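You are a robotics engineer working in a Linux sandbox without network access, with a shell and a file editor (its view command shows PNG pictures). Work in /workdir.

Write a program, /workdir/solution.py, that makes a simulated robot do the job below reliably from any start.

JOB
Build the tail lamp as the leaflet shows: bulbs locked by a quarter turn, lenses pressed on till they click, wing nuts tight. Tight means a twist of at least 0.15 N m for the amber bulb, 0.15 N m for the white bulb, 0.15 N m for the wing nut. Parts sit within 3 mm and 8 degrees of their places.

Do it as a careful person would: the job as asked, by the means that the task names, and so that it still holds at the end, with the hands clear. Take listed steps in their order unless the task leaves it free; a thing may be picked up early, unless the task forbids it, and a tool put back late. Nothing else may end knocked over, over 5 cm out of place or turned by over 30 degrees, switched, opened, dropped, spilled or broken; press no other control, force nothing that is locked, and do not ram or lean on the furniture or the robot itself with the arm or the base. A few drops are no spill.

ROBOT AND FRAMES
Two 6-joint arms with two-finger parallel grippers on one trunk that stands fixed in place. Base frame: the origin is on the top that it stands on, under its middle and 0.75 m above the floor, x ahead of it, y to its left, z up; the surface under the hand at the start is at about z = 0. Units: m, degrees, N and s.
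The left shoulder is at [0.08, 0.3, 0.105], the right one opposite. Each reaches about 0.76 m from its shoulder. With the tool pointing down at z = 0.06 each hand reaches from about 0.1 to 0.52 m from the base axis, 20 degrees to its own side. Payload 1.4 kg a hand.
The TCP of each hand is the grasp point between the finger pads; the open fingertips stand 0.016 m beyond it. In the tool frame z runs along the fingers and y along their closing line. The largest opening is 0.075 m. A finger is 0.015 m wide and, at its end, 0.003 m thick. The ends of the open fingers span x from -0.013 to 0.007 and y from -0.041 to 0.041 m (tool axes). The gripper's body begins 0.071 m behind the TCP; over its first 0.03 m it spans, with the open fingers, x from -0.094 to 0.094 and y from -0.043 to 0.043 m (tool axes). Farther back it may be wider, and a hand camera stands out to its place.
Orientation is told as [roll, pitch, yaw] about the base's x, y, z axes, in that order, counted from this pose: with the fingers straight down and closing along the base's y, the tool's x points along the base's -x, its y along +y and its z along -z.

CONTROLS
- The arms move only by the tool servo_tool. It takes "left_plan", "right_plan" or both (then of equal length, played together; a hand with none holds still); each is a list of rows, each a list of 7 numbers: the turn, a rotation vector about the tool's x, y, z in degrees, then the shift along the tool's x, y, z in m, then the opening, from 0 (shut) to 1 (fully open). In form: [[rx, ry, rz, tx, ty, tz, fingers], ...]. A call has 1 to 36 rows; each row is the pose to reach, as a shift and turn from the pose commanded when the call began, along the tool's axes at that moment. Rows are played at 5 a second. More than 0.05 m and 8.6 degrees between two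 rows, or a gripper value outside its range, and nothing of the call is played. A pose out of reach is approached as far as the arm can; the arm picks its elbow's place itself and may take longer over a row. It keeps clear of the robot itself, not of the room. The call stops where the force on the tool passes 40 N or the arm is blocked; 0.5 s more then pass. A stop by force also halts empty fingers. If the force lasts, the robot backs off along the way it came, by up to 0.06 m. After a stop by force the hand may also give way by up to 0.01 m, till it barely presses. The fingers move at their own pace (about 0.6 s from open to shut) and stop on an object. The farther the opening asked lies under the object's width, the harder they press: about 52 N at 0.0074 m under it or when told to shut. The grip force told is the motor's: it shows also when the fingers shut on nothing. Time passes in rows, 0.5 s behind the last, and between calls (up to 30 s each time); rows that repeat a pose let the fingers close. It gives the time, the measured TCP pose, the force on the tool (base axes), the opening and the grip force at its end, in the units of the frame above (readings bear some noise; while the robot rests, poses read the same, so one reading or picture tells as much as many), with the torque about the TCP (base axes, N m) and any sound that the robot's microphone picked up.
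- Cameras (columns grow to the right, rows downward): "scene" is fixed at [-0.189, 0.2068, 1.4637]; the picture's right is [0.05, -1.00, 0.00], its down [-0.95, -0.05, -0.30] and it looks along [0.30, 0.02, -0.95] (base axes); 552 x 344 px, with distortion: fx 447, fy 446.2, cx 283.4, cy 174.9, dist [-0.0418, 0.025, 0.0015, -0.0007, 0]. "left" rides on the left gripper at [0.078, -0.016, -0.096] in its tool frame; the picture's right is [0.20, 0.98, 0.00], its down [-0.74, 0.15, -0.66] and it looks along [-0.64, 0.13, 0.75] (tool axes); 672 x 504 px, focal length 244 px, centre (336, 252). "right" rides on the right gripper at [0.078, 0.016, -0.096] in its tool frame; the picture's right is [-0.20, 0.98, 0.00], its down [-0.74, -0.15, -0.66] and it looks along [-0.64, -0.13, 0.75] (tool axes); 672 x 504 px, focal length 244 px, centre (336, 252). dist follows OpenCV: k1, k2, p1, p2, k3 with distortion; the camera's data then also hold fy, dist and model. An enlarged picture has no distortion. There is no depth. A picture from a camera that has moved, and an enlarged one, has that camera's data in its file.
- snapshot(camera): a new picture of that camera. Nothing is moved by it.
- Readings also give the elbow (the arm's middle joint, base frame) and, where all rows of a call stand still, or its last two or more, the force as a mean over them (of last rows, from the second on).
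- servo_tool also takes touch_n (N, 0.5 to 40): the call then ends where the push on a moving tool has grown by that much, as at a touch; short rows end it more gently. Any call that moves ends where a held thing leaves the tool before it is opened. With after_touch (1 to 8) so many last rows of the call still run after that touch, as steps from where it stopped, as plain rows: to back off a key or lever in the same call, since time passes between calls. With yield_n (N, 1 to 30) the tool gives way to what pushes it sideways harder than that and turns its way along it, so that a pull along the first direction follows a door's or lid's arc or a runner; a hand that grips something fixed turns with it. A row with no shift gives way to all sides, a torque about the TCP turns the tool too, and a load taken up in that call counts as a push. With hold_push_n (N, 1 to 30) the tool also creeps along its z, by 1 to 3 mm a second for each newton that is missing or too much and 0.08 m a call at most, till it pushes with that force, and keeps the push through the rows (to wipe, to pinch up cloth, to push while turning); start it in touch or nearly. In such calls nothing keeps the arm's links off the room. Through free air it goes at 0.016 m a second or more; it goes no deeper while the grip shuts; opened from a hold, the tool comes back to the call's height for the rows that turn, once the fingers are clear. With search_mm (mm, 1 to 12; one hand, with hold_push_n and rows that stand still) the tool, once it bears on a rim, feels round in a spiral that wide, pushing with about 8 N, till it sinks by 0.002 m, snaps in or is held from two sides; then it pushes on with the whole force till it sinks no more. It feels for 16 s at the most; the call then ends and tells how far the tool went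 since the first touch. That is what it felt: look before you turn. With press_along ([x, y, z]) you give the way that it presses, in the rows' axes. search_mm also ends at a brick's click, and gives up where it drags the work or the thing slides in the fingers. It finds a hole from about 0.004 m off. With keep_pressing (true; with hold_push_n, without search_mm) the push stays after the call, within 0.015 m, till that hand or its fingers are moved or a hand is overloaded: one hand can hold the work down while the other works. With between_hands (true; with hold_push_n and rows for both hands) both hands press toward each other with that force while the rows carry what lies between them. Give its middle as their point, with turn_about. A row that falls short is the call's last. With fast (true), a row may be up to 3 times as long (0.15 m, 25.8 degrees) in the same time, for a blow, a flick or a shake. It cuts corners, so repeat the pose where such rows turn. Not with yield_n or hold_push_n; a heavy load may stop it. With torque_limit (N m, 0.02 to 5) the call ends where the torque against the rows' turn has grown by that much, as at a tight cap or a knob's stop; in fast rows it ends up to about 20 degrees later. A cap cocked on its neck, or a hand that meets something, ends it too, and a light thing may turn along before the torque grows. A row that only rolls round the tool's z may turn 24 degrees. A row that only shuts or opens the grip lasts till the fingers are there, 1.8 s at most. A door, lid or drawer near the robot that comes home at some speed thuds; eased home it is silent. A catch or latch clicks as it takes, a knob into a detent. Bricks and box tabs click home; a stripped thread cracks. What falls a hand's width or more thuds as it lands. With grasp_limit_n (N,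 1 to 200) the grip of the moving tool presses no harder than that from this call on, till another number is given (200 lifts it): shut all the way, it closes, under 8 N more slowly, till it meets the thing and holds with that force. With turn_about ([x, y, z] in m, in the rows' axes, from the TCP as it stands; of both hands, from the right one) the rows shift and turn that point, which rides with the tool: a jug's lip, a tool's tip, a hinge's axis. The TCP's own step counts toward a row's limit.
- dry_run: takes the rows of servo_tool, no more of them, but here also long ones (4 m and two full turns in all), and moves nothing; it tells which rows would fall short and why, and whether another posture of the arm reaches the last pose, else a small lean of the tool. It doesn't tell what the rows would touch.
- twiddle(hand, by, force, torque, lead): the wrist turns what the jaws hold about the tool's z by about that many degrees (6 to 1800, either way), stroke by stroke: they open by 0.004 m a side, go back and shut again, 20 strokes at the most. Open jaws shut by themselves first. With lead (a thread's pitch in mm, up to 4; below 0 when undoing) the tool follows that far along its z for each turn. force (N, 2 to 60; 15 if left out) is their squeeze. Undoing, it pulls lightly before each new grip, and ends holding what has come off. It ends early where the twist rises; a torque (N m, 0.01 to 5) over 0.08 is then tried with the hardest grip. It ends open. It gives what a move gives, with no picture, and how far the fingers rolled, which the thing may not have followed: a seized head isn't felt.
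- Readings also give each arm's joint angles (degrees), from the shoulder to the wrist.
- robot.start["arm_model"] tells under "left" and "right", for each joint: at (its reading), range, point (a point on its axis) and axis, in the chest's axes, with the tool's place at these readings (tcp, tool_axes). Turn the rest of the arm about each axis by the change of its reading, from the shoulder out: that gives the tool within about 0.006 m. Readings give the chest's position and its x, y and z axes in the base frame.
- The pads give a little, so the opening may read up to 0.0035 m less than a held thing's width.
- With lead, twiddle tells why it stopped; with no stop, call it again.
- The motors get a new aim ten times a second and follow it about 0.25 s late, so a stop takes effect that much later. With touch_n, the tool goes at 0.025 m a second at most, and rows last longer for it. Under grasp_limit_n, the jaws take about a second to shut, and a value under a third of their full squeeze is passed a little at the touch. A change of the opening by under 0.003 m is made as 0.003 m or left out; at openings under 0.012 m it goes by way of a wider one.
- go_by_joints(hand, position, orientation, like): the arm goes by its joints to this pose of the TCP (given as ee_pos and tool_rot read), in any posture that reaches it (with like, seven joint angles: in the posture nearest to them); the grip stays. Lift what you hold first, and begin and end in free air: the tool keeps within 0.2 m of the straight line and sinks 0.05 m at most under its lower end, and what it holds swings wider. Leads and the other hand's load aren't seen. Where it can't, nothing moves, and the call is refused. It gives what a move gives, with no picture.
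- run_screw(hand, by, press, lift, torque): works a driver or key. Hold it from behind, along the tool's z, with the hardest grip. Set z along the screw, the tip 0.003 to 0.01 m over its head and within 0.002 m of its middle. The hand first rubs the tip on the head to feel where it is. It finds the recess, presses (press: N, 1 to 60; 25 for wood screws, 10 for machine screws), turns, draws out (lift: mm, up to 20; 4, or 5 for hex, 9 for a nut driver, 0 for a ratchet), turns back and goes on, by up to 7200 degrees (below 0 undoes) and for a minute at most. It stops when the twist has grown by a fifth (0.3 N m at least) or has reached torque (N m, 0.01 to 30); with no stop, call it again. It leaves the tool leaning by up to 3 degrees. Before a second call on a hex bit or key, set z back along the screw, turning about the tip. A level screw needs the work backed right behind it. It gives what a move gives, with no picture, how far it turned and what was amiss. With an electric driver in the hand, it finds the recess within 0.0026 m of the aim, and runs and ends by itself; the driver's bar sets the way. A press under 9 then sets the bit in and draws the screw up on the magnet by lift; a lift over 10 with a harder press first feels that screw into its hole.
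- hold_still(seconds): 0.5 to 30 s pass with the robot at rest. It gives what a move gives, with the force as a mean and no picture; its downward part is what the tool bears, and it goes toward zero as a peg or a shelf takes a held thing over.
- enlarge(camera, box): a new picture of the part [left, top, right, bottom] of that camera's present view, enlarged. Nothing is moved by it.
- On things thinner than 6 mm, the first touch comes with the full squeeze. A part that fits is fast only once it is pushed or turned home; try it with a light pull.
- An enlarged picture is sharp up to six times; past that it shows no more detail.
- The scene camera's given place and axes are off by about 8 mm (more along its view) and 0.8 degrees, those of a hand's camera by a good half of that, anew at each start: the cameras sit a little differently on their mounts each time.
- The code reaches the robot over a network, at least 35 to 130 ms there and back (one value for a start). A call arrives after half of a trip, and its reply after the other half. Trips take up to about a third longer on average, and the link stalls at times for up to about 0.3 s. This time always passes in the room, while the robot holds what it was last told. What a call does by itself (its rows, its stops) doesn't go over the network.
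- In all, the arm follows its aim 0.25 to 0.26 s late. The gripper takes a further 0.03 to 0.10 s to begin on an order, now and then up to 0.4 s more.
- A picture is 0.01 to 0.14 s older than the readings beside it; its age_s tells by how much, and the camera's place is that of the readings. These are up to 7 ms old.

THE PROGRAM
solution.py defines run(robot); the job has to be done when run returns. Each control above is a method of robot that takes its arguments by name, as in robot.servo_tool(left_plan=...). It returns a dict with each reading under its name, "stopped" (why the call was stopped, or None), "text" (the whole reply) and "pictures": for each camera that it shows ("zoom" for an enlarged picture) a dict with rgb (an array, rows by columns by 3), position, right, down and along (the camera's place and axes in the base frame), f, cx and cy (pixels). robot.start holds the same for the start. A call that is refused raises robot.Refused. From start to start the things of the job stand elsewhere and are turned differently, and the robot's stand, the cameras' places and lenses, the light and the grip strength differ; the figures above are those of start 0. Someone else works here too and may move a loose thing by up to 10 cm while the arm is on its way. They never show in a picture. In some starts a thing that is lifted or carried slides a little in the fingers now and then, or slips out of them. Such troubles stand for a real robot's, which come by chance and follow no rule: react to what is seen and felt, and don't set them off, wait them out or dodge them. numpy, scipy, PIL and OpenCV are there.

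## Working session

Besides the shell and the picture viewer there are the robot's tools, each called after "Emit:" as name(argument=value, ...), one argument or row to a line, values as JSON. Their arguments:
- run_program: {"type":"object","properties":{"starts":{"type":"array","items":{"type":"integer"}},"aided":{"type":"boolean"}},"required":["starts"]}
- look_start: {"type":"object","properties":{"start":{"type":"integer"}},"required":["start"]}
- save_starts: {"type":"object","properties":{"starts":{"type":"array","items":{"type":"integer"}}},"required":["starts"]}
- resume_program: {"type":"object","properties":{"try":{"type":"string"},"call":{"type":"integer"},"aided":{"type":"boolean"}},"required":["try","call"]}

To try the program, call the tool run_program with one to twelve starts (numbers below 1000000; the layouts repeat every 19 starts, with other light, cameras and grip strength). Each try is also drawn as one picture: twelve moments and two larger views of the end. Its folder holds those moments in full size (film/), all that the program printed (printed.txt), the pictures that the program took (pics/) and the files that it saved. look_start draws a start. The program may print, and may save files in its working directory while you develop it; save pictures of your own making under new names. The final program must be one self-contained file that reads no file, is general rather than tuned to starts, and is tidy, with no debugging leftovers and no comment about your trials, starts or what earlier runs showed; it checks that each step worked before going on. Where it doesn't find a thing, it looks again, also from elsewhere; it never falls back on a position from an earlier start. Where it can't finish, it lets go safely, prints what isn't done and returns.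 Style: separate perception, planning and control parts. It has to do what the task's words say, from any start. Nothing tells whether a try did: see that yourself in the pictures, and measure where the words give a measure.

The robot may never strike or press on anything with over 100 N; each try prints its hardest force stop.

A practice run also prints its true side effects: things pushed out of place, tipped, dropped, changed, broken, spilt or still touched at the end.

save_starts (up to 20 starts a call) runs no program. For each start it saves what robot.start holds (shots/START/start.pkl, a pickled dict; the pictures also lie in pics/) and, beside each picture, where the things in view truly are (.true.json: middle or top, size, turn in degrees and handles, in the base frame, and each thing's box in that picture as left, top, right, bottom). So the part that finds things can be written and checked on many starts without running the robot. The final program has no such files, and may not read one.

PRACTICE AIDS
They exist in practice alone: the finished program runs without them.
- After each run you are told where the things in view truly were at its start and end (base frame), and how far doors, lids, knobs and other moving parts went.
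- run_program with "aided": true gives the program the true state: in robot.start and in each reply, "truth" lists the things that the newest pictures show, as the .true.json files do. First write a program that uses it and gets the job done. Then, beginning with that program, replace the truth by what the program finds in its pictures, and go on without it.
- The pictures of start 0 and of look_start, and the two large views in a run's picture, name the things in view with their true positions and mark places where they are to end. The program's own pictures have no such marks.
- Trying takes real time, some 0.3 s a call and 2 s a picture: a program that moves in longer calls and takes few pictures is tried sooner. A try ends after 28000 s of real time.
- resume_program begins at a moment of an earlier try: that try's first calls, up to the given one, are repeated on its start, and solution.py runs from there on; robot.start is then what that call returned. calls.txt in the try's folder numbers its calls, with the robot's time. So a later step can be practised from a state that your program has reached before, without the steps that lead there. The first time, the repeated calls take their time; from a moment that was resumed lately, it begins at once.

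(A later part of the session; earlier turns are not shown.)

```bash
cd /workdir && cat src/m_arm.py src/n_hands.py
```

```text
# ======================================================================================
# Control: one soft arm
# ======================================================================================

class Interrupted(Trouble):
    """The robot ended a move early."""


class Arm:
    """Moves an arm in true joint angles.

    The robot is only told shifts, so the aim of the motors is kept here. A joint rests short of its aim by
    its friction; that slack is learnt and added to every move. A force is made by aiming beyond the contact.
    """

    STIFFNESS = np.array([80.0, 80.0, 80.0, 17.0, 17.0, 17.0])
    FRICTION = np.array([0.6, 1.3, 1.0, 0.8, 0.7, 0.8]) * DEG
    TAP_GAIN = np.array([0.42, 0.6, 0.6, 0.42, 0.42, 0.42])
    EASE = 0.25 * DEG

    def __init__(self, robot, side, calibration):
        self.robot, self.side, self.calibration = robot, side, calibration
        self.friction = {way: self.FRICTION.copy() for way in (-1, 1)}
        self.opening = FULL_OPENING
        self.correction = np.eye(4)
        self.load, self.snapped = None, False
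        self.read(robot.start)
        self.aim, self.aim_known = self.reading.copy(), False

    # ---- state

    def read(self, reply):
        """Takes the readings; the tool's pose is finer than the joint angles and refines them."""
        angles = np.delete(reply[self.side + "_joint angles"], 2)
        q = (angles - JOINT_ZERO) * JOINT_SIGN[self.side] * DEG
        tool = pose(np.subtract(reply[self.side + "_ee_pos"], self.calibration.feet[self.side]),
                    Rotation.from_euler("xyz", reply[self.side + "_tool_rot"], degrees=True).as_matrix() @ TOOL_DOWN)
        scale = np.array([1, 1, 1, 10, 10, 10])
        J, error = jacobian(q) * scale[:, None], difference(tool, chain(q)[0]) * scale
        self.reading = q + np.linalg.solve(J.T @ J + np.eye(6), J.T @ error)
        self.width = reply[self.side + "_width"]
        self.force = np.array(reply[self.side + "_ft_force"])
        self.torque = np.array(reply[self.side + "_torque"])
        self.snapped |= "snap" in reply.get("text", "").partition("heard")[2]

    @property
    def foot(self):
        return self.correction @ self.calibration.foot(self.side)

    @property
    def joints(self):
        return self.calibration.true_joints(self.side, self.reading, self.aim)

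    @property
    def tool(self):
        return self.foot @ chain(self.joints)[0]

    @property
    def slack(self):
        return self.aim - self.motor_angles(self.joints)

    def motor_angles(self, q):
        return q - self.calibration.joint_error(self.side, q)

    def joints_for(self, tools):
        return solve_chain(inv(self.foot) @ tools)

    def jacobian(self, point=None):
        return np.kron(np.eye(2), self.foot[:3, :3]) @ jacobian(self.joints, point)

    # ---- aims

    def take_aim(self):
        """Sets the motors' aim to a known one, where the arm stands."""
        if self.aim_known:
            return
        aim = np.clip(self.reading, JOINT_LOW + DEG, JOINT_HIGH - DEG)
        tool = chain(aim)[0]
        try:
            self.read(self.robot.go_by_joints(
                hand=self.side, position=(tool[:3, 3] + self.calibration.feet[self.side]).tolist(),
                orientation=Rotation.from_matrix(tool[:3, :3] @ TOOL_DOWN).as_euler("xyz", degrees=True).tolist()))
            self.aim, self.aim_known = aim, True
        except self.robot.Refused:
            pass

    def rows_through(self, aims, pace, turn):
        """The aims of the rows that lead through these aims, easing in and out."""
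        corners = np.vstack([self.aim, aims])
        fine = np.vstack([corners[:1]] + [np.linspace(a, b, 9)[1:] for a, b in zip(corners, corners[1:])])
        T = chain(fine)[0]
        turned = norm(rotvec(T[1:, :3, :3] @ T[:-1, :3, :3].transpose(0, 2, 1)))
        moved = np.maximum(norm(np.diff(T[:, :3, 3], axis=0)), 0.2 * np.abs(np.diff(fine, axis=0)).max(1))
        run = np.r_[0, np.cumsum(np.maximum(moved / pace, turned / turn) + 1e-9)]
        count = int(np.ceil(run[-1])) + (run[-1] > 2)
        steps = np.ones(count)
        steps[[0, -1]] = 0.5
        at = np.cumsum(steps) / steps.sum() * run[-1]
        return np.stack([np.interp(at, run, column) for column in fine.T], 1)

    def play(self, rows, **options):
        """Plays one row for each aim."""
        rows = np.clip(rows, JOINT_LOW + 0.3 * DEG, JOINT_HIGH - 0.3 * DEG)
        for first in range(0, len(rows), 20):
            part = rows[first:first + 20]
            steps = inv(chain(self.aim)[0]) @ chain(part)[0]
            plan = np.c_[rotvec(steps) / DEG, steps[:, :3, 3], np.full(len(part), self.opening / FULL_OPENING)]
            try:
                reply = self.robot.servo_tool(**{self.side + "_plan": plan.tolist()}, **options)
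            except self.robot.Refused as refusal:
                raise Trouble(str(refusal)) from refusal
            self.read(reply)
            self.aim = np.array(part[-1])
            if reply["stopped"] or "out of reach" in reply["text"]:
                self.aim, self.aim_known = self.reading.copy(), False
                raise Interrupted(reply["stopped"]) if reply["stopped"] else Trouble("the arm could not follow")

    def steer(self, aims, pace=0.03, turn=7 * DEG, rest=1, **options):
        rows = self.rows_through(np.atleast_2d(aims), pace, turn)
        self.play(np.vstack([rows] + [rows[-1]] * rest), **options)

    def grip(self, opening, force=200):
        self.opening = float(np.clip(opening, 0, FULL_OPENING))
        self.play([self.aim] * 3, grasp_limit_n=force)

    def relax(self):
        """Takes all push off the joints."""
        self.steer(self.motor_angles(self.joints), pace=0.012)

    # ---- moves

    def friction_toward(self, way):
        return np.where(way > 0, self.friction[1], -self.friction[-1])

    def learn_friction(self, way, moved):
        slack = self.slack
        for sign in (-1, 1):
            usable = (way == sign) & (moved * sign > 0.1 * DEG) & (slack * sign > 0.2 * DEG) & (slack * sign < 2.4 * DEG)
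            self.friction[sign][usable] += 0.6 * (slack * sign - self.friction[sign])[usable]

    def follow(self, path, pace=0.03, turn=7 * DEG, rest=1, learn=True, **options):
        """Moves through the joint angles of a path, leading each joint by its friction."""
        start = anchor = last = self.joints
        slack, way, aims = self.slack, np.zeros(6), []
        for q in path:
            going = np.abs(q - anchor) > 0.15 * DEG
            turning = going & (np.sign(q - anchor) != way)
            way, anchor = np.where(going, np.sign(q - anchor), way), np.where(going, q, anchor)
            if turning.any():
                start = np.where(turning, last, start)
                slack = np.where(turning, self.friction_toward(way), slack)
                aims.append(self.motor_angles(last) + np.where(turning, 0.8, 1) * slack)
            aims.append(self.motor_angles(q) + slack)
            last = q
        self.steer(aims, pace, turn, rest, **options)
        if learn:
            self.learn_friction(way, self.joints - start)

    def line_to(self, goal, step=0.006):
        """Joint angles along the straight way of the tool to a pose."""
        start = self.tool
        change = difference(goal, start)
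        count = int(max(norm(change[3:]) / step, norm(change[:3]) / (4 * DEG))) + 1
        path = self.joints_for(np.array([nudged(start, change * k / count) for k in range(1, count + 1)]))
        if np.isnan(path).any() or np.abs(np.diff(np.vstack([self.joints, path]), axis=0)).max() > 25 * DEG:
            raise Trouble("the way is out of reach")
        return path

    def glide(self, goal, pace=0.012, **options):
        self.follow(self.line_to(goal), pace, **options)

    def tap(self, change, extra=0.0):
        """Turns joints by less than they would slip by themselves, with one short pulse; it leaves them at ease."""
        way = np.sign(change)
        ease = np.clip(np.where(way != 0, way, self.aim - self.reading), -self.EASE, self.EASE)
        pulse = (1.35 * self.friction_toward(way) + way * extra + change / self.TAP_GAIN - ease) * (way != 0)
        step = jacobian(self.reading) @ pulse
        pulse /= max(1, norm(step[:3]) / (7 * DEG), norm(step[3:]) / 0.04)
        self.play(self.reading + ease + np.outer((0, 1, 0), pulse))

    def settle(self, goal, point=(0, 0, 0), tolerance=0.4 * MM, height=1.2 * MM, heading=1.0 * DEG, tries=10):
        """Brings a point that rides with the tool to where it lies when the tool is at the goal.

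        The heavy joints make coarser steps, so the wrist makes up for what they leave over.
        """
        scale = np.array([1 / (2 * DEG), 1 / (2 * DEG), 1 / heading, 1 / tolerance, 1 / tolerance, 1 / height])
        extra = np.zeros((6, 2))
        for attempt in range(tries + 1):
            error = difference(goal @ pose(point), self.tool @ pose(point)) * scale
            there = max(norm(error[3:5]), np.abs(error).max()) < 1
            if attempt == tries or (there and np.abs(self.aim - self.reading).max() < 2 * self.EASE):
                return there
            J, change = self.jacobian(point) * scale[:, None], np.zeros(6)
            for joints in () if there else ([3, 4, 5], [1, 3, 4, 5], [1, 2, 3, 4, 5], [0, 1, 2, 3, 4, 5]):
                change[joints] = np.linalg.lstsq(J[:, joints], error, rcond=None)[0]
                if np.abs(error - J @ change).max() < 0.7:
                    break
            if np.abs(change).max() > 25 * DEG:
                raise Trouble("the arm is far from where it should be")
            if np.abs(change).max() > 1.3 * DEG:
                self.follow([self.joints + change], 0.006)
                continue
            change[np.abs(change * norm(J.T)) < 0.3] = 0
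            before, slot = self.joints, (np.arange(6), (change > 0).astype(int))
            self.tap(change, extra[slot])
            short = np.abs(change) - np.sign(change) * (self.joints - before)
            extra[slot] = np.clip(extra[slot] + 0.7 * short / self.TAP_GAIN, -0.8 * DEG, 1.5 * DEG)


# ======================================================================================
# Control: going, taking and putting down
# ======================================================================================

class Hands:
    """The basic skills. One arm works at a time while the other is parked."""

    def __init__(self, arms, planner, eyes):
        self.arms, self.planner, self.eyes = arms, planner, eyes
        self.working, self.engaged = set(), None

    def engage(self, arm):
        """Makes sure of an arm's aim, which a stop of the other arm may have changed."""
        arm.aim_known &= arm is self.engaged
        self.engaged = arm
        arm.take_aim()

    def move(self, arm, goal):
        self.engage(arm)
        arm.correction = np.eye(4)
        arm.follow(self.planner.space(arm).path(arm.joints, goal), rest=2)

    def park(self, arm, other_goal):
        self.move(arm, self.planner.parking(arm, other_goal))
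        self.working.discard(arm.side)

    def travel(self, arm, goal):
        other = self.planner.other(arm)
        if other.side in self.working or self.planner.elbow_room(arm, goal, other.joints) < 2 * Space.TRAVEL_GAP:
            self.park(other, goal)
        self.working.add(arm.side)
        self.move(arm, goal)

    def reaches(self, arm, goal):
        """Travels to a goal if there is a free way; tells whether there was."""
        try:
            self.travel(arm, goal)
        except Blocked:
            return False
        return True

    def travel_to(self, arm, tool):
        arm.correction = np.eye(4)
        goal = arm.joints_for(tool)
        if not joint_room(goal) > 0:
            raise Trouble("the place is out of reach")
        self.travel(arm, goal)

    def look_at(self, arm, point, **options):
        """Brings the camera over a point; tells whether it could."""
        arm.correction = np.eye(4)
        return any(self.reaches(arm, joints) for joints in self.planner.outlooks(arm, point, **options)[:15:5])

    def sweep(self, arm, lean):
        """Swings the drawn-in hand round high over the table, looking to either side; yields at each halt."""
        self.engage(arm)
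        outward = 1 if arm.side == "left" else -1
        for roll, swings in ((90, (-55, -25, 5, 35, 65, 95)), (-90, (70, 40, 10, -20, -50)), (0, (50,))):
            for swing in swings:
                arm.follow([perch(outward * swing * DEG, 0.17, 0.195, lean, outward * roll * DEG)], 0.045, 8 * DEG)
                yield
        self.working.add(arm.side)

    def rise(self, arm, height, pace=0.012):
        arm.glide(shifted(arm.tool, EZ * height), pace)

    def close_on(self, arm, part, grasp, squeeze):
        arm.grip(0, squeeze)
        if not grasp.width - 4.5 * MM < arm.width < grasp.width + 2.5 * MM:
            width = arm.width
            arm.grip(grasp.opening)
            raise Trouble(f"the fingers closed to {width / MM:.0f} mm on the {part.kind.name}")

    def come_down(self, arm, part, tool, opening):
        """Brings the fingers to a pose beside a part, measuring the part once more on the way.

        Fingertips that drag cannot be centred, so they go the last of the way to the table afterwards.
        """
        beside, arm.opening = inv(part.pose) @ tool, opening
        self.travel_to(arm, shifted(tool, EZ * Planner.HOVER))
        arm.glide(shifted(tool, EZ * 0.018), rest=2)
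        if self.eyes.measure(arm, part, 1.5 * MM, 1.5 * DEG).score < Eyes.GOOD:
            raise Trouble(f"the {part.kind.name} is not where it was")
        goal, balls = part.pose @ beside, gripper_balls(opening)
        spare = max(0, 3.5 * MM - (apply(goal, balls[:, :3])[:, 2] - balls[:, 3]).min())
        goal = shifted(goal, EZ * spare)
        arm.glide(goal, 0.006)
        arm.settle(goal, tolerance=1.0 * MM, height=1.0 * MM, heading=1.5 * DEG, tries=4)
        if norm((arm.tool - goal)[:3, 3]) > 3.5 * MM:
            raise Trouble(f"the fingers did not get down beside the {part.kind.name}")
        if spare > 1.5 * MM:
            self.sink(arm, spare + (arm.tool - goal)[2, 3] + 2.5 * MM, EZ * FINGERTIP)

    def take(self, hop):
        """Grips a part and lifts it."""
        arm, part, grasp = hop.arm, hop.part, hop.grasp
        twin = inv(part.pose) @ hop.source
        self.come_down(arm, part, hop.start, grasp.opening)
        self.close_on(arm, part, grasp, part.kind.squeeze)
        held, meant = inv(arm.tool) @ part.pose @ twin, inv(grasp.tool)
        held[:3, :3] = rot(EY * rotvec(held[:3, :3] @ meant[:3, :3].T)[1]) @ meant[:3, :3]
        held[1, 3] = meant[1, 3]
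        arm.load = Load(part, grasp, hop.source, held, held, arm.width)
        self.rise(arm, Planner.HOVER)

    def shove(self, shove):
        arm, part = shove.arm, shove.part
        self.come_down(arm, part, shove.start, 0.0)
        arm.glide(shifted(arm.tool, shove.way), 0.006, learn=False)
        part.pose = shifted(part.pose, 0.8 * shove.way)
        arm.glide(shifted(arm.tool, 0.15 * -shove.way), 0.006)
        self.rise(arm, Planner.HOVER)

    def let_go(self, arm, opening):
        load = arm.load
        load.part.pose = arm.tool @ load.pose
        arm.grip(opening)
        arm.load = None

    def sink(self, arm, depth, point):
        """Lowers the tool by the shoulder alone, which does not sway it. Gives how far it went."""
        before = apply(arm.tool, point)[2]
        arm.follow([arm.joints + np.eye(6)[1] * depth / -arm.jacobian(point)[5, 1]], 0.003, rest=2, learn=False)
        return before - apply(arm.tool, point)[2]

    def push(self, arm, force, point, seconds=1.0):
        """Builds up a downward push at a point that rides with the tool."""
        load = arm.jacobian(point)[5] * -force / Arm.STIFFNESS
        aim = arm.motor_angles(arm.joints) + load
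        aim[1] += arm.friction[1][1]
        arm.steer(aim, 0.012, rest=int(seconds * 5))

    def put_down(self, arm, target):
        """Sets the load on the table; one that is to right itself is drawn toward the upright."""
        load = arm.load
        self.travel_to(arm, shifted(target @ inv(load.pose), EZ * Planner.HOVER))
        self.eyes.measure_load(arm)
        arm.glide(shifted(target @ inv(load.pose), EZ * 0.003), 0.008)
        self.sink(arm, 0.005, load.pose[:3, 3])
        if Kind.teeters(target):
            arm.glide(shifted(arm.tool, target[:3, 2] * (-0.01, -0.01, -0.001)), 0.006, learn=False)
        arm.relax()
        self.let_go(arm, load.grasp.opening)
        load.part.pose = load.part.kind.settled(pose((*load.part.pose[:2, 3], target[2, 3]), target[:3, :3]))
        self.rise(arm, Planner.HOVER)

    def back_off(self, arm):
        """After a step has failed: takes the push off, lifts the hand clear and gives the part that it has lost."""
        self.engage(arm)
        load, lost = arm.load, None
        if load:
            arm.grip(0, load.part.kind.squeeze)
            if abs(arm.width - load.width) > 3 * MM:
                self.let_go(arm, load.grasp.opening)
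                lost = load.part
        arm.relax()
        if not arm.load and arm.opening < arm.width - 2 * MM:
            arm.grip(arm.width + 8 * MM)
        for bias in (1, 1, 0.002, 0.002, 0.002):
            space, outward = self.planner.space(arm), unit((arm.tool - arm.foot)[:3, 3] * (1, 1, 0))
            tools = np.array([shifted(arm.tool, 0.015 * unit(EZ + aside * outward)) for aside in (0, 1, -1)])
            q = np.nan_to_num(arm.joints_for(tools))
            merits = np.where((space.room(q) > 0) & (space.leeway(q) > 0), space.gaps(q) + (bias, 0, 0), -1)
            if space.gaps(arm.joints[None])[0] < Space.TRAVEL_GAP and merits.max() > -1:
                arm.glide(tools[merits.argmax()])
        return lost
```

```bash
cd /workdir && cat src/o_fitter.py src/z_job.py
```

```text
# ======================================================================================
# Control: setting parts in, pressing them home and turning them tight
# ======================================================================================

class Fitter:
    """Works at the housing. Every step is measured against the housing itself."""

    FLEX = 0.17 * MM
    PECKS = [np.zeros(3)] * 2 + [rot(EZ * yaw * DEG) @ EX * 1.4 * MM for yaw in (90, 270, 30, 210, 150, 330)]
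    PITCH = {NUT: 1 * MM, AMBER_BULB: 4 * MM, WHITE_BULB: 4 * MM}
    STIFF, TIGHT = 0.25, 0.42

    def __init__(self, planner, eyes, hands):
        self.planner, self.eyes, self.hands = planner, eyes, hands

    def sight(self, arm, y):
        self.eyes.anchor(arm, self.eyes.view(arm, np.array((0, 0.6 * y, FLOOR)), 0.13))
        if arm.load:
            self.eyes.measure_load(arm)

    def line_up(self, arm, seat, mouth):
        """Holds the load just over a pose, so that it gets there when the shoulder alone lowers it."""
        def over(height):
            slope = arm.jacobian(arm.load.pose[:3, 3])[:, 1]
            return nudged(mouth, slope / slope[5] * height) @ inv(arm.load.pose)

        arm.glide(over(0.004), 0.008, rest=2)
        for _ in range(3):
            self.sight(arm, seat.y)
            before = arm.reading
            arm.settle(over(0.003), arm.load.pose[:3, 3], heading=seat.heading)
            if arm.reading is before:
                break

    def gauge(self, arm, seat, mouth):
        """Sets a nut's rim on the stud's tip, since a picture tells badly how far off so small a part is.

        Gives a function that tells the nut's height from then on by the motors alone.
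        """
        load, point = arm.load, arm.load.pose[:3, 3]
        self.line_up(arm, seat, shifted(mouth, arm.tool[:3, 1] * 0.004))
        self.hands.sink(arm, 0.009, point)
        self.hands.push(arm, 3, point, 0.4)
        ray, error = self.eyes.calibration.mount(arm.side)[:3, 3] - point, seat.mouth - apply(arm.tool, point)[2]
        load.pose = load.gripped = shifted(load.pose, ray * np.clip(error, -3 * MM, 3 * MM) / (arm.tool[2, :3] @ ray))
        datum = apply(chain(arm.reading)[0], point)[2] - seat.mouth
        arm.relax()
        self.hands.rise(arm, 0.01)
        return lambda: apply(chain(arm.reading)[0], point)[2] - datum

    def goes_in(self, arm, seat, height):
        """Lowers the load and pushes; under a push the arm bends, so that the height reads too low."""
        point, inside = arm.load.pose[:3, 3], max(seat.mouth - 0.0035, (seat.mouth + seat.rest) / 2)
        self.hands.sink(arm, 0.007, point)
        for force in seat.pushes:
            self.hands.push(arm, force, point, 0.4)
            if height() + self.FLEX * force < inside:
                return True
        return False

    def set_in(self, arm, seat, yaw):
        """Brings the load down into its seat; where it catches, it is lifted, measured again and tried a little aside."""
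        load = arm.load
        self.hands.travel_to(arm, flat(0, seat.y, yaw, seat.approach) @ inv(load.pose))
        self.sight(arm, seat.y)
        arm.glide(flat(0, seat.y, yaw, seat.approach - 0.002) @ inv(load.pose), 0.008)
        mouth, arm.snapped = flat(0, seat.y, yaw, seat.mouth), False
        height = self.gauge(arm, seat, mouth) if seat.kind is NUT else lambda: (arm.tool @ load.pose)[2, 3]
        for peck in self.PECKS:
            self.line_up(arm, seat, shifted(mouth, peck))
            if self.goes_in(arm, seat, height):
                if height() > seat.rest + 0.002:
                    arm.glide(shifted(arm.tool, EZ * (seat.rest + MM - height())), 0.006, learn=False)
                return
            arm.relax()
            self.hands.rise(arm, 0.01)
        raise Trouble(f"the {seat.kind.name} would not go in")

    def leave(self, arm, seat):
        """Lets go of the load in its seat and lifts the hand off."""
        part = arm.load.part
        arm.relax()
        self.hands.let_go(arm, seat.release)
        part.fast = part.kind in LENSES and arm.snapped
        part.pose, part.fitted = flat(0, seat.y, yaw_of(part.pose), seat.home if part.fast else seat.rest), True
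        self.hands.rise(arm, Planner.HOVER)

    def press_till_snap(self, arm, point):
        for force in (8, 14, 20, 26, 32):
            if not arm.snapped:
                self.hands.push(arm, force, point, 0.6)

    def touch_down(self, part, at, opening, yaws):
        """Brings the fingertips of whichever hand suits best just over a point of a part."""
        axes = [tool_axes(yaw * DEG, lean * DEG) for yaw in yaws for lean in (0, 10, 20, 30)]
        arm, tool = self.planner.stance([pose(at + EZ * 0.004 - R[:, 2] * FINGERTIP, R) for R in axes], opening)
        arm.opening = opening
        self.hands.travel_to(arm, shifted(tool, EZ * Planner.LIFT))
        self.sight(arm, at[1])
        arm.glide(tool, 0.008)
        return arm

    def press_seal(self, part):
        """Presses the seal's two cross bars down with the open fingers."""
        arm = self.touch_down(part, EZ * (part.pose[2, 3] + 0.003), 0.059, (0, 180))
        for force in (5, 12, 20, 28):
            self.hands.push(arm, force, EZ * FINGERTIP)
        arm.relax()
        self.hands.rise(arm, Planner.HOVER)
        return arm

    def press_lens(self, part):
        """Presses on a lens with the fingertips till it clicks."""
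        arm = self.touch_down(part, part.pose[:3, 3] + EZ * 0.052, 0.02, range(0, 360, 30))
        arm.snapped = False
        self.press_till_snap(arm, EZ * FINGERTIP)
        arm.relax()
        self.hands.rise(arm, 0.02)
        part.fast = arm.snapped
        return arm

    def stroke(self, part, seat, wanted):
        """Turns a part clockwise in one grip; gives the arm, and whether the part stood tight from the start of it."""
        arm, tools = self.planner.stroke(part, wanted)
        grasp = part.kind.turning_grasps[0]
        arm.opening = grasp.opening
        self.hands.travel_to(arm, shifted(tools[0], EZ * Planner.LIFT))
        self.eyes.anchor(arm, self.eyes.view(arm, part.pose[:3, 3], 0.08))
        if part.kind.folds and abs(self.eyes.measure_heading(arm, part)) > 14 * DEG:
            return arm, False
        arm.glide(tools[0], 0.008)
        arm.settle(tools[0], tolerance=1.5 * MM, heading=3 * DEG, tries=2)
        self.hands.close_on(arm, part, grasp, 30)
        start, lead = arm.tool, self.PITCH[part.kind] / (2 * np.pi)
        path = [shifted(tool, (start - tools[0])[:3, 3] - EZ * (MM + lead * Planner.STEP * k)) for k, tool in enumerate(tools)]
        try:
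            arm.follow(arm.joints_for(np.array(path[1:])), learn=False, torque_limit=self.STIFF)
            stiff = arm.torque[2] > self.STIFF
        except Interrupted:
            stiff = True
        before, after = (np.arctan2(tool[1, 1], tool[0, 1]) for tool in (start, arm.tool))
        turned = (before - after + 0.5) % (2 * np.pi) - 0.5 - stiff * 30 * DEG
        tight = stiff and turned < 20 * DEG and self.resists(arm, part)
        part.pose = flat(0, seat.y, yaw_of(part.pose) - turned, max(seat.home, part.pose[2, 3] - lead * turned))
        arm.relax()
        arm.grip(grasp.opening)
        self.hands.rise(arm, Planner.LIFT)
        return arm, tight

    def resists(self, arm, part):
        """Whether a gripped part stands against some degrees more with the twist of a tight one."""
        axis, start = pose(part.pose[:3, 3]), arm.tool
        for degrees in (3, 6, 10, 14):
            arm.glide(axis @ flat(0, 0, -degrees * DEG) @ inv(axis) @ start, learn=False, rest=2)
            if arm.torque[2] > self.TIGHT:
                return True
        return False

    def tighten(self, part, seat):
        """Turns a bulb or a nut, stroke by stroke, till it is tight; gives the arm that did it."""
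        wanted, strokes = (180 * DEG, 50) if part.kind is NUT else (135 * DEG, 5)
        for _ in range(strokes):
            arm, tight = self.stroke(part, seat, wanted)
            if tight:
                return arm
        raise Trouble(f"the {part.kind.name} does not get tight")


# ======================================================================================
# The job
# ======================================================================================

class Job:
    PATIENCE, SEARCHES = 10, 2

    def __init__(self, robot):
        model, chest = robot.start["arm_model"], np.array(robot.start["chest position"])
        self.calibration = Calibration({side: (chest + model[side]["point"][0]) * (1, 1, 0) for side in SIDES})
        self.bench = Bench()
        self.arms = {side: Arm(robot, side, self.calibration) for side in SIDES}
        self.eyes = Eyes(robot, self.bench, self.calibration)
        self.scout = Scout(self.bench, self.calibration, self.eyes)
        self.planner = Planner(self.bench, self.calibration, self.arms)
        self.hands = Hands(self.arms, self.planner, self.eyes)
        self.fitter = Fitter(self.planner, self.eyes, self.hands)
        self.to_do = list(SEATS)

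    # ---- looking

    def shoot(self, arm):
        return self.scout.shoot(arm, self.planner.other(arm))

    def sweep(self, lean=15 * DEG):
        """Wide pictures of the whole table from both hands."""
        for arm in self.arms.values():
            arm.opening = FULL_OPENING
            self.hands.move(arm, perch(0, 0.17, 0.195, lean))
        return [self.shoot(arm) for arm in self.arms.values() for _ in self.hands.sweep(arm, lean)]

    def glance(self, point):
        """A wide picture from high over a point, if a hand can get there."""
        for arm in sorted(self.arms.values(), key=lambda arm: norm(arm.foot[:3, 3] - point)
                          - 0.2 * (arm.side in self.hands.working)):
            if self.hands.look_at(arm, point, distances=(0.13, 0.16, 0.2)):
                return [self.shoot(arm)]
        return []

    def survey(self):
        """Finds the housing and all that stands round it, and measures the arms against the housing."""
        shots = [self.shoot(arm) for arm in self.arms.values()] + self.sweep()
        for arm in self.arms.values():
            self.eyes.measure_fingertips(arm)
        if not self.scout.find_housing(shots):
            self.calibration.start_from(np.eye(4))
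            shots += self.sweep(30 * DEG)
            if not self.scout.find_housing(shots):
                raise Trouble("the housing was not found")
        self.scout.take_stock(shots)
        for arm in self.arms.values():
            for joints in self.planner.varied_outlooks(arm, EZ * FLOOR, 4):
                if self.hands.reaches(arm, joints):
                    self.eyes.anchor(arm, self.eyes.view(arm))

    def search(self, part):
        """Looks for a part round where it last was; tells whether it was found."""
        shots = []
        for corner in square(part.middle, 0.05)[[0, 2, 1, 3]]:
            shots += self.glance(np.r_[corner, 0.02])
            if len(shots) > 1 and self.scout.find_again(part, shots):
                return True
        return False

    def search_or_forget(self, part):
        if not self.search(part):
            self.bench.things.remove(part)

    def search_everywhere(self, kind):
        """Looks over the whole table again, then from over each stretch of it; tells whether all of a kind were found."""
        shots = self.sweep()
        self.scout.take_stock(shots)
        if kind in self.scout.missing():
            for x, y in itertools.product((0.25, 0.45), (-0.5, -0.25, 0, 0.25, 0.5)):
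                shots += self.glance(apply(self.calibration.base, (x, y, 0.02)))
            self.scout.take_stock(shots)
        return kind not in self.scout.missing()

    def examine(self, move):
        """Looks closely at a part and its neighbours with the hand that is to move it."""
        arm, part = move.arm, move.part
        if not self.hands.look_at(arm, part.middle, like=arm.joints_for(move.start)):
            return
        gone = self.scout.review(self.shoot(arm), part.middle)
        unclear = part not in gone and self.eyes.measure(arm, part, 3 * MM, 0.003 / part.kind.reach).score < Eyes.GOOD
        for thing in gone:
            if thing is not part:
                self.search(thing)
        if unclear or part in gone:
            self.search_or_forget(part)
        if unclear:
            raise Trouble(f"the {part.kind.name} was not seen clearly")

    def viewpoints(self, point):
        """Brings one hand after the other to different outlooks on a point, and yields the arm at each."""
        for arm in sorted(self.arms.values(), key=lambda arm: norm(arm.foot[:3, 3] - point)):
            for joints in self.planner.varied_outlooks(arm, point, 2):
                if self.hands.reaches(arm, joints):
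                    yield arm

    def inspect(self, part, doubt, viewpoints):
        """The pose of a part in the housing from the first viewpoint that shows it; None if none does."""
        poses = (self.eyes.inspect(arm, part, doubt) for arm in viewpoints)
        return next((T for T in poses if T is not None), None)

    # ---- building

    def perform(self, move, seat):
        """Makes a move; a lens that it brings to its seat is pressed on in the same grip."""
        arm, part = move.arm, move.part
        if isinstance(move, Shove):
            self.hands.shove(move)
            return
        self.hands.take(move)
        if not move.final:
            self.hands.put_down(arm, move.target)
            return
        self.fitter.set_in(arm, seat, yaw_of(move.target))
        try:
            if part.kind in LENSES:
                self.fitter.press_till_snap(arm, arm.load.pose[:3, 3])
        finally:
            self.fitter.leave(arm, seat)

    def fasten(self, part, seat):
        """Presses or turns a part home as its kind needs, and checks that it sits there."""
        arm = self.arms[min(self.hands.working)]
        if part.kind is SEAL:
            arm = self.fitter.press_seal(part)
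        elif part.kind.turning_grasps:
            arm = self.fitter.tighten(part, seat)
            part.fast = part.pose[2, 3] < seat.home + 2 * MM
        elif part.kind in LENSES and not part.fast:
            arm = self.fitter.press_lens(part)
        part.pose = flat(0, seat.y, yaw_of(part.pose), seat.home)
        seen = self.inspect(part, 1.5 * MM, itertools.chain([arm], () if part.fast else self.viewpoints(part.middle)))
        if not (part.fast if seen is None else seat.holds(seen, 1.7 * MM, part.fast)):
            raise Trouble(f"the {part.kind.name} does not sit home in its place")

    def reconsider(self, part, seat):
        """After a mishap at a seat: a part that is not well in it counts as loose again, or as lost."""
        seen = self.inspect(part, 3 * MM, self.viewpoints(part.middle))
        if seen is not None and seat.holds(seen, seat.rest - seat.home + 2 * MM, part.fast):
            part.pose = flat(0, seat.y, yaw_of(seen), np.clip(seen[2, 3], seat.home, seat.rest))
            part.fast = part.fast and seen[2, 3] < seat.home + 2 * MM
        elif part.fast:
            return
        elif seen is not None:
            part.pose, part.fitted = seen, False
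        elif not self.search(part):
            self.bench.things.remove(part)
            if not self.search_everywhere(part.kind):
                self.bench.things.append(part)

    def recover(self, seat):
        """Gets the hands clear and empty after a mishap, and finds out where the parts are."""
        for arm in self.arms.values():
            lost = self.hands.back_off(arm) if arm.side in self.hands.working else None
            if lost and lost.kind is seat.kind and norm(lost.middle[:2] - (0, seat.y)) < 0.02:
                lost.pose, lost.fitted = flat(0, seat.y, yaw_of(lost.pose), seat.rest), True
            elif lost:
                lost.pose = shifted(lost.pose, -EZ * lost.pose[2, 3])
                self.search_or_forget(lost)
            elif arm.load:
                self.hands.put_down(arm, self.planner.stop_for(arm))
        if self.bench.part_in(seat):
            self.reconsider(self.bench.part_in(seat), seat)

    def fill(self, seat):
        """Works at a seat, planning anew after every look, move and mishap, till a part sits home in it."""
        done, failed, examined, shaken, searches = [], [], [], False, 0
        for _ in range(50):
            move = None
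            try:
                if shaken:
                    self.recover(seat)
                    examined, shaken = [], False
                if self.bench.part_in(seat):
                    self.fasten(self.bench.part_in(seat), seat)
                    return
                move = self.planner.next_move(seat, done, failed)
                if move is None and searches == self.SEARCHES:
                    break
                if move is None:
                    searches += 1
                    self.search_everywhere(seat.kind)
                elif (move.part, move.arm) in examined:
                    self.perform(move, seat)
                    done, examined = done + [move], []
                else:
                    examined.append((move.part, move.arm))
                    self.examine(move)
            except Trouble:
                failed, shaken = failed + [move], True
                if len(failed) >= self.PATIENCE:
                    raise
        raise Trouble(f"no way was found to bring a {seat.kind.name} to its place")

    def assemble(self):
        while self.to_do:
            self.fill(self.to_do[0])
            self.to_do.pop(0)

    def withdraw(self):
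        """Puts down what a hand still holds and parks both arms."""
        for arm in sorted(self.arms.values(), key=lambda arm: arm.side not in self.hands.working):
            for _ in range(3):
                try:
                    self.hands.back_off(arm)
                    if arm.load:
                        self.hands.put_down(arm, self.planner.stop_for(arm))
                    self.hands.park(arm, self.planner.other(arm).joints)
                    break
                except Trouble as trouble:
                    print(f"The {arm.side} arm is not clear yet: {trouble}.")


def run(robot):
    job = Job(robot)
    try:
        job.survey()
        job.assemble()
        print("The tail lamp is built.")
    except Exception as trouble:
        print(f"Stopped: {trouble}. Not fitted: {', '.join(seat.kind.name for seat in job.to_do)}.")
    finally:
        job.withdraw()
```

```bash
cd /workdir && cat src/g_eyes.py src/i_scout.py
```

```text
# ======================================================================================
# Perception: measuring with the hand cameras
# ======================================================================================

class Eyes:
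    """Takes pictures and measures the housing and the parts in them."""

    SIZE, FOCAL = np.array([672, 504]), 244.0
    GOOD = 0.45

    def __init__(self, robot, bench, calibration):
        self.robot, self.bench, self.calibration = robot, bench, calibration

    def view(self, arm, around=None, reach=0.06):
        """A picture; with a point to look at, an enlarged one of what lies within reach of it."""
        mount = self.calibration.mount(arm.side)
        camera = arm.tool @ mount
        local = None if around is None else apply(inv(camera), around)
        if local is None or local[2] < reach:
            picture = self.robot.snapshot(camera=arm.side)["pictures"][arm.side]
        else:
            half = np.clip(reach / local[2] * self.FOCAL * 4 / 3, 57, self.SIZE[0] / 2) * np.array([1, 0.75])
            centre = np.clip(local[:2] / local[2] * self.FOCAL + self.SIZE / 2, half, self.SIZE - half)
            box = np.round(np.r_[centre - half, centre + half]).astype(int).tolist()
            picture = self.robot.enlarge(camera=arm.side, box=box)["pictures"]["zoom"]
        return View(picture, camera, [(inv(mount) @ T, solids) for T, solids in gripper_scene(arm.width)])

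    def scene(self, arm, *without):
        if arm.load:
            arm.load.part.pose = arm.tool @ arm.load.pose
        return self.bench.scene(*without)

    def measure_fingertips(self, arm):
        """Finds the camera's mount from the outline of the open fingers."""
        view = self.view(arm, apply(arm.tool, EZ * 0.004), 0.045)
        view.gripper = []
        tool = arm.tool
        fingers = [Solid(apply(T, solid.points), "finger", solid.traced)
                   for T, solids in gripper_scene(arm.width) for solid in solids]
        fit = fit_outline([view], tool, fingers, self.scene(arm), freedom(0.3 * DEG, 4 * MM), view.pose[:3, 3])
        if fit.score > self.GOOD:
            turn = np.kron(np.eye(2), tool[:3, :3])
            self.calibration.add_fingertips(arm.side, inv(fit.pose) @ view.pose, turn.T @ fit.information @ turn)
        return fit

    def correct(self, arm, view, camera, information):
        """Takes in a measured camera pose: the calibration learns from it and the rest is corrected."""
        view.pose = camera
        self.calibration.add_sighting(arm.side, arm.reading, arm.aim, camera, information)
        arm.correction = camera @ inv(self.calibration.camera(arm.side, arm.reading, arm.aim)[0])

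    def anchor(self, arm, view, least=GOOD):
        """Measures the camera against the housing."""
        housing, steps = self.bench.housing, 1.3 * self.calibration.doubt(arm.side, arm.reading, arm.aim)
        fit = fit_outline([view], housing.pose, HOUSING, self.scene(arm, housing), steps, view.pose[:3, 3])
        if fit.score > least and fit.count * fit.score > 50:
            self.correct(arm, view, inv(fit.pose) @ view.pose, fit.information)
            return fit
        return None

    def fit_part(self, arm, view, part, T, steps, **options):
        return fit_outline([view], T, part.kind.looks(T), self.scene(arm, part), steps, apply(T, part.kind.middle),
                           **options)

    def measure(self, arm, part, shift, turn):
        """Measures a part at rest near where it is thought to be; its height and tilt tell about the camera.

        A nut is too small to tell much. On its side it may have rolled, which makes no difference to its grasps.
        """
        view, middle = self.view(arm, part.middle, max(0.04, 1.1 * part.kind.reach + 3 * shift)), part.middle
        to_part = lever(middle - view.pose[:3, 3])
        doubt = 1.3 * norm(to_part @ self.calibration.doubt(arm.side, arm.reading, arm.aim))
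        lying, own = tilt_of(part.pose) > 30 * DEG, np.eye(6)[:, 2:5]
        height = doubt[5] / (4 if part.kind is NUT else 1)
        steps = freedom((*doubt[:2], turn * (lying or part.kind.folds > 0)), (shift, shift, height))
        if lying and part.kind is NUT:
            own = np.c_[own, np.r_[part.pose[:3, 2], 0, 0, 0]]
            steps = np.c_[steps, 11 * DEG * own[:, 3]]
        fit = self.fit_part(arm, view, part, part.pose, steps)
        if fit.score > self.GOOD:
            seen, part.pose = (nudged(pose(middle), ways @ ways.T @ fit.step) @ pose(-middle) @ part.pose
                               for ways in (own, own[:, :3]))
            shared = fit.information @ own
            known = fit.information - shared @ np.linalg.solve(own.T @ shared + np.eye(own.shape[1]), shared.T)
            self.correct(arm, view, seen @ inv(fit.pose) @ view.pose, to_part.T @ known @ to_part / 2)
        return fit

    def measure_load(self, arm):
        """Measures how the part sits in the fingers: first near where it was gripped, then as if it had slid.

        A nut that is held by its hub may have spun, which makes no difference to how it is set on.
        """
        load, tool, kind = arm.load, arm.tool, arm.load.part.kind
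        middle, gripped = apply(tool @ load.pose, kind.middle), tool @ load.gripped
        view, askew = self.view(arm, middle, max(0.04, 1.2 * kind.reach)), (0.4 + (not kind.folds)) * DEG
        spins = kind is NUT and load.grasp.fitting

        def fit_within(turn, shift, slide):
            steps = np.c_[freedom((askew, turn, askew), (shift, 0.3 * MM, shift), tool[:3, :3]),
                          np.r_[0, 0, 0, EZ * slide], np.r_[gripped[:3, 2] * 10 * DEG * spins, 0, 0, 0]]
            fit = self.fit_part(arm, view, load.part, gripped, steps)
            fit.pose = fit.pose @ flat(0, 0, -yaw_of(inv(gripped) @ fit.pose) * spins)
            return fit

        near, far = fit_within(0.7 * DEG, 0.6 * MM, 0.1 * MM), fit_within(4 * DEG, 1.5 * MM, 3 * MM)
        across_view = norm(np.cross(far.step[3:], unit(middle - view.pose[:3, 3])))
        plain = near.score < self.GOOD or across_view > MM or tilt_of(inv(gripped) @ far.pose) > 2 * DEG
        if plain and far.score > max(near.score + 0.15, self.GOOD):
            load.pose = load.gripped = inv(tool) @ far.pose
        elif near.score > self.GOOD:
            load.pose = inv(tool) @ near.pose

    def measure_heading(self, arm, part):
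        """Measures how a part on its stud is turned; gives by how much that differs from what was thought."""
        view = self.view(arm, part.middle, 0.04)
        fit = self.fit_part(arm, view, part, part.pose, freedom((0, 0, 9 * DEG), (0.7 * MM, 0.7 * MM, MM)))
        turn = fit.step[2] * (fit.score > self.GOOD)
        part.pose = part.pose @ flat(0, 0, turn)
        return turn

    def inspect(self, arm, part, doubt):
        """The pose of a part in the housing that is within some doubt of where it is thought; None if it is not seen."""
        self.anchor(arm, self.view(arm, np.array((0, 0.6 * part.middle[1], FLOOR)), 0.13))
        view = self.view(arm, part.middle, max(0.04, 1.2 * part.kind.reach))
        turn = doubt / max(part.kind.reach, 0.025)
        steps, headings = freedom((turn, turn, turn * bool(part.kind.folds)), doubt), [0]
        if part.kind is NUT:
            steps, headings = freedom((0, 0, 8 * DEG), (0.7 * MM, 0.7 * MM, doubt)), range(0, 180, 15)
        fit = max((self.fit_part(arm, view, part, part.pose @ flat(0, 0, yaw * DEG), steps) for yaw in headings),
                  key=lambda fit: (fit.score - 0.3) * fit.count ** 0.5)
        return fit.pose if fit.score > self.GOOD else None


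# ======================================================================================
# Perception: what stands on the table
# ======================================================================================

# The plainest things are looked for first, since what is found no longer misleads the search for the rest.
STOCK = [GUARD, HOLDER, SEAL_REST, SEAL, LEAFLET, AMBER_LENS, RED_LENS, WHITE_LENS, REFLECTOR, REFLECTOR, REFLECTOR,
         AMBER_BULB, WHITE_BULB, WHITE_BULB, NUT, NUT]


@dataclass(eq=False)
class Shot:
    """A wide picture, and the two arms as they stood."""
    arm: object
    other: object
    view: View


class Scout:
    """Finds the housing, the other things and the unknown clutter in wide pictures, and finds things again."""

    FINE, COARSE = 0.003, 0.006
    GONE, FOUND, SURE = 0.35, 0.55, 0.75

    def __init__(self, bench, calibration, eyes):
        self.bench, self.calibration, self.eyes = bench, calibration, eyes
        self.table = {}

    def shoot(self, arm, other):
        return Shot(copy.copy(arm), copy.copy(other), self.eyes.view(arm))

    def aim(self, shots):
        for shot in shots:
            shot.view.pose = self.calibration.camera(shot.arm.side, shot.arm.reading, shot.arm.aim)[0]

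    def sight(self, shot):
        blocks = self.calibration.fixed_blocks() + arm_blocks(shot.other) + arm_blocks(shot.arm)[:1]
        return Sight(shot.view, self.table[shot.arm.side], [(np.eye(4), [piece.solid() for piece in blocks])])

    def surroundings(self):
        return apply(self.calibration.base, [(-0.1, -0.85, 0), (0.85, -0.85, 0), (0.85, 0.85, 0), (-0.1, 0.85, 0)])[:, :2]

    def top_near(self, point, reach):
        corners = cv2.intersectConvexConvex(np.float32(self.bench.top), np.float32(square(point, reach)))[1]
        return square(point, reach) if corners is None or len(corners) < 3 else corners[:, 0].astype(float)

    def on_table(self, thing):
        return cv2.pointPolygonTest(np.float32(self.bench.top), thing.middle[:2].tolist(), False) >= 0

    def find_housing(self, shots):
        """Sets the world's frame on the housing, with its cable toward -y; tells whether it was found."""
        self.calibration.start_from(np.eye(4))
        self.aim(shots)
        self.table = {side: table_shade([shot.view for shot in shots if shot.arm.side == side]) for side in SIDES}
        sights, guesses = [self.sight(shot) for shot in shots], []
        top = Chart(sights, [], self.surroundings(), self.COARSE).table_top()
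        for _ in range(3):
            guesses.append(Chart(sights, [(T, HOUSING) for T in guesses], top, self.COARSE).find(LAMP)[1])
        for guess in guesses:
            if self.calibrate(shots, inv(guess)):
                chart = Chart(sights, [], square((0, 0), 0.005), self.FINE, 0.2)
                as_it_is, turned = (chart.match(CABLE, np.eye(4), [yaw])[0] for yaw in (0, np.pi))
                return as_it_is >= turned or self.calibrate(shots, flat(0, 0, np.pi) @ self.calibration.base)
        return False

    def calibrate(self, shots, base):
        """Measures the housing in each shot, the clearest first; tells whether enough of them showed it."""
        self.calibration.start_from(base)
        left = list(shots)
        for least in (self.SURE, self.SURE, self.FOUND):
            self.aim(left)
            shown = [(len(Outline(shot.view, np.eye(4), HOUSING, [], 5).points), shot) for shot in left]
            for count, shot in sorted(shown, key=lambda entry: -entry[0]):
                self.aim([shot])
                if count > 60 and self.eyes.anchor(copy.copy(shot.arm), shot.view, least):
                    left.remove(shot)
        self.aim(shots)
        return len(shots) - len(left) >= 4

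    def confirm(self, sights, thing):
        """Fits a thing in the sights that show it best and moves it there; gives how well it fits."""
        kind, middle, solids, scene = thing.kind, thing.middle, thing.kind.looks(thing.pose), self.bench.scene(thing)
        merits = np.array([sight.merit(thing.pose, solids, scene) for sight in sights])
        shift = 3.5 * MM + kind.reach / 60
        steps = freedom((0, 0, min(0.008 / kind.reach, kind.period(thing.pose))), (shift, shift, 0))
        fits = [fit_outline([sights[index].view], thing.pose, solids, scene, steps, middle)
                for index in np.argsort(-merits)[:4] if merits[index] > 0]
        good = [fit for fit in fits if fit.score > self.FOUND]
        if good:
            step = np.average([fit.step for fit in good], 0, [(fit.count * fit.score) ** 2 for fit in good])
            thing.pose = nudged(pose(middle), step) @ pose(-middle) @ thing.pose
        scores = sorted(fit.score * min(1, fit.count / 12) for fit in fits)[-2:]
        return np.mean(scores) if scores else 0.0

    def look_for(self, kind, sights, corners):
        """Adds the best further thing of a kind that the sights show between the corners, if there is one."""
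        cell, tried = self.COARSE if kind is LEAFLET else self.FINE, []
        while len(tried) < 4 and not (tried and tried[-1][0] > self.SURE):
            scene = self.bench.scene() + [(thing.pose, kind.looks(thing.pose)) for _, thing in tried]
            match, T = Chart(sights, scene, corners, cell, min(kind.reach, 0.1)).find(kind)
            if match < 0.1:
                break
            thing = Thing(kind, T)
            tried.append((self.confirm(sights, thing) * self.on_table(thing), thing))
        score, thing = max(tried, key=lambda entry: entry[0], default=(0, None))
        if score < (self.SURE if kind is LEAFLET else self.FOUND):
            return None
        self.bench.things.append(thing)
        return thing

    def find_again(self, part, shots):
        """Replaces a part by one that the shots show near its place; tells whether they do."""
        self.bench.things.remove(part)
        found = self.look_for(part.kind, [self.sight(shot) for shot in shots], self.top_near(part.middle, 0.22))
        if not found:
            self.bench.things.append(part)
        return bool(found)

    def review(self, shot, point):
        """Measures the things round a point anew, and gives the parts that seem to be gone."""
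        self.eyes.anchor(shot.arm, shot.view, self.SURE)
        sight, gone = self.sight(shot), []
        for thing in self.bench.things[1:]:
            near = not thing.fitted and thing.kind is not LEAFLET and norm(thing.middle - point) < 0.22
            if near and sight.merit(thing.pose, thing.kind.looks(thing.pose), self.bench.scene(thing)) > 10:
                if self.confirm([sight], thing) < self.GONE and thing.kind.grasps:
                    gone.append(thing)
        return gone

    def missing(self):
        left = list(STOCK)
        for thing in self.bench.things:
            if thing.kind in left:
                left.remove(thing.kind)
        return left

    def take_stock(self, shots):
        """Finds anew all that stands round the housing, and keeps the rest of what is not bare table as clutter."""
        sights, known = [self.sight(shot) for shot in shots], self.bench.things
        self.bench.things = [thing for thing in known if thing is self.bench.housing or thing.fitted]
        self.bench.top = Chart(sights, self.bench.scene(), self.surroundings(), self.COARSE).table_top()
        for kind in [LEAFLET] + STOCK:
            if kind in self.missing():
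                self.look_for(kind, sights, self.bench.top if kind.grasps else self.top_near((0, 0), 0.36))
        self.bench.clutter = self.patches(Chart(sights, self.bench.scene(), self.bench.top, self.FINE, 0.05)) + self.walls()

    def patches(self, chart):
        places = np.dstack([chart.low + chart.cell * np.indices(chart.shape).transpose(1, 2, 0), np.zeros(chart.shape)])
        known = [piece.placed(thing.pose) for thing in self.bench.things for piece in thing.kind.blocks]
        cells = np.min([piece.distance(places) for piece in known + self.calibration.fixed_blocks()], 0) > 0.02
        found = [Patch(chart.within == 0, chart.low, chart.cell, 0.05)]
        for seen_at, height in ((0.006, 0.025), (0.03, 0.06), (0.06, 0.1), (0.1, 0.27)):
            cells &= (chart.layer(seen_at)[1:].sum(0) > 0.7) & (chart.within > 0)
            cells = cv2.morphologyEx(cells.astype(np.uint8), cv2.MORPH_OPEN, np.ones((3, 3), np.uint8)) > 0
            if cells.any():
                found.append(Patch(cells, chart.low, chart.cell, height))
        return found

    def walls(self):
        """Beyond the long far edges of the table there may be a wall."""
        found = []
        for a, b in zip(self.bench.top, np.roll(self.bench.top, -1, 0)):
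            edge = flat(*(a + b) / 2, np.arctan2(a[0] - b[0], b[1] - a[1]))
            if norm(b - a) > 0.3 and edge[:3, 0] @ self.calibration.base[:3, 0] > 0.5:
                found.append(block(0.2, 1.5, 0, 1.0, 0.21).placed(edge))
        return found
```

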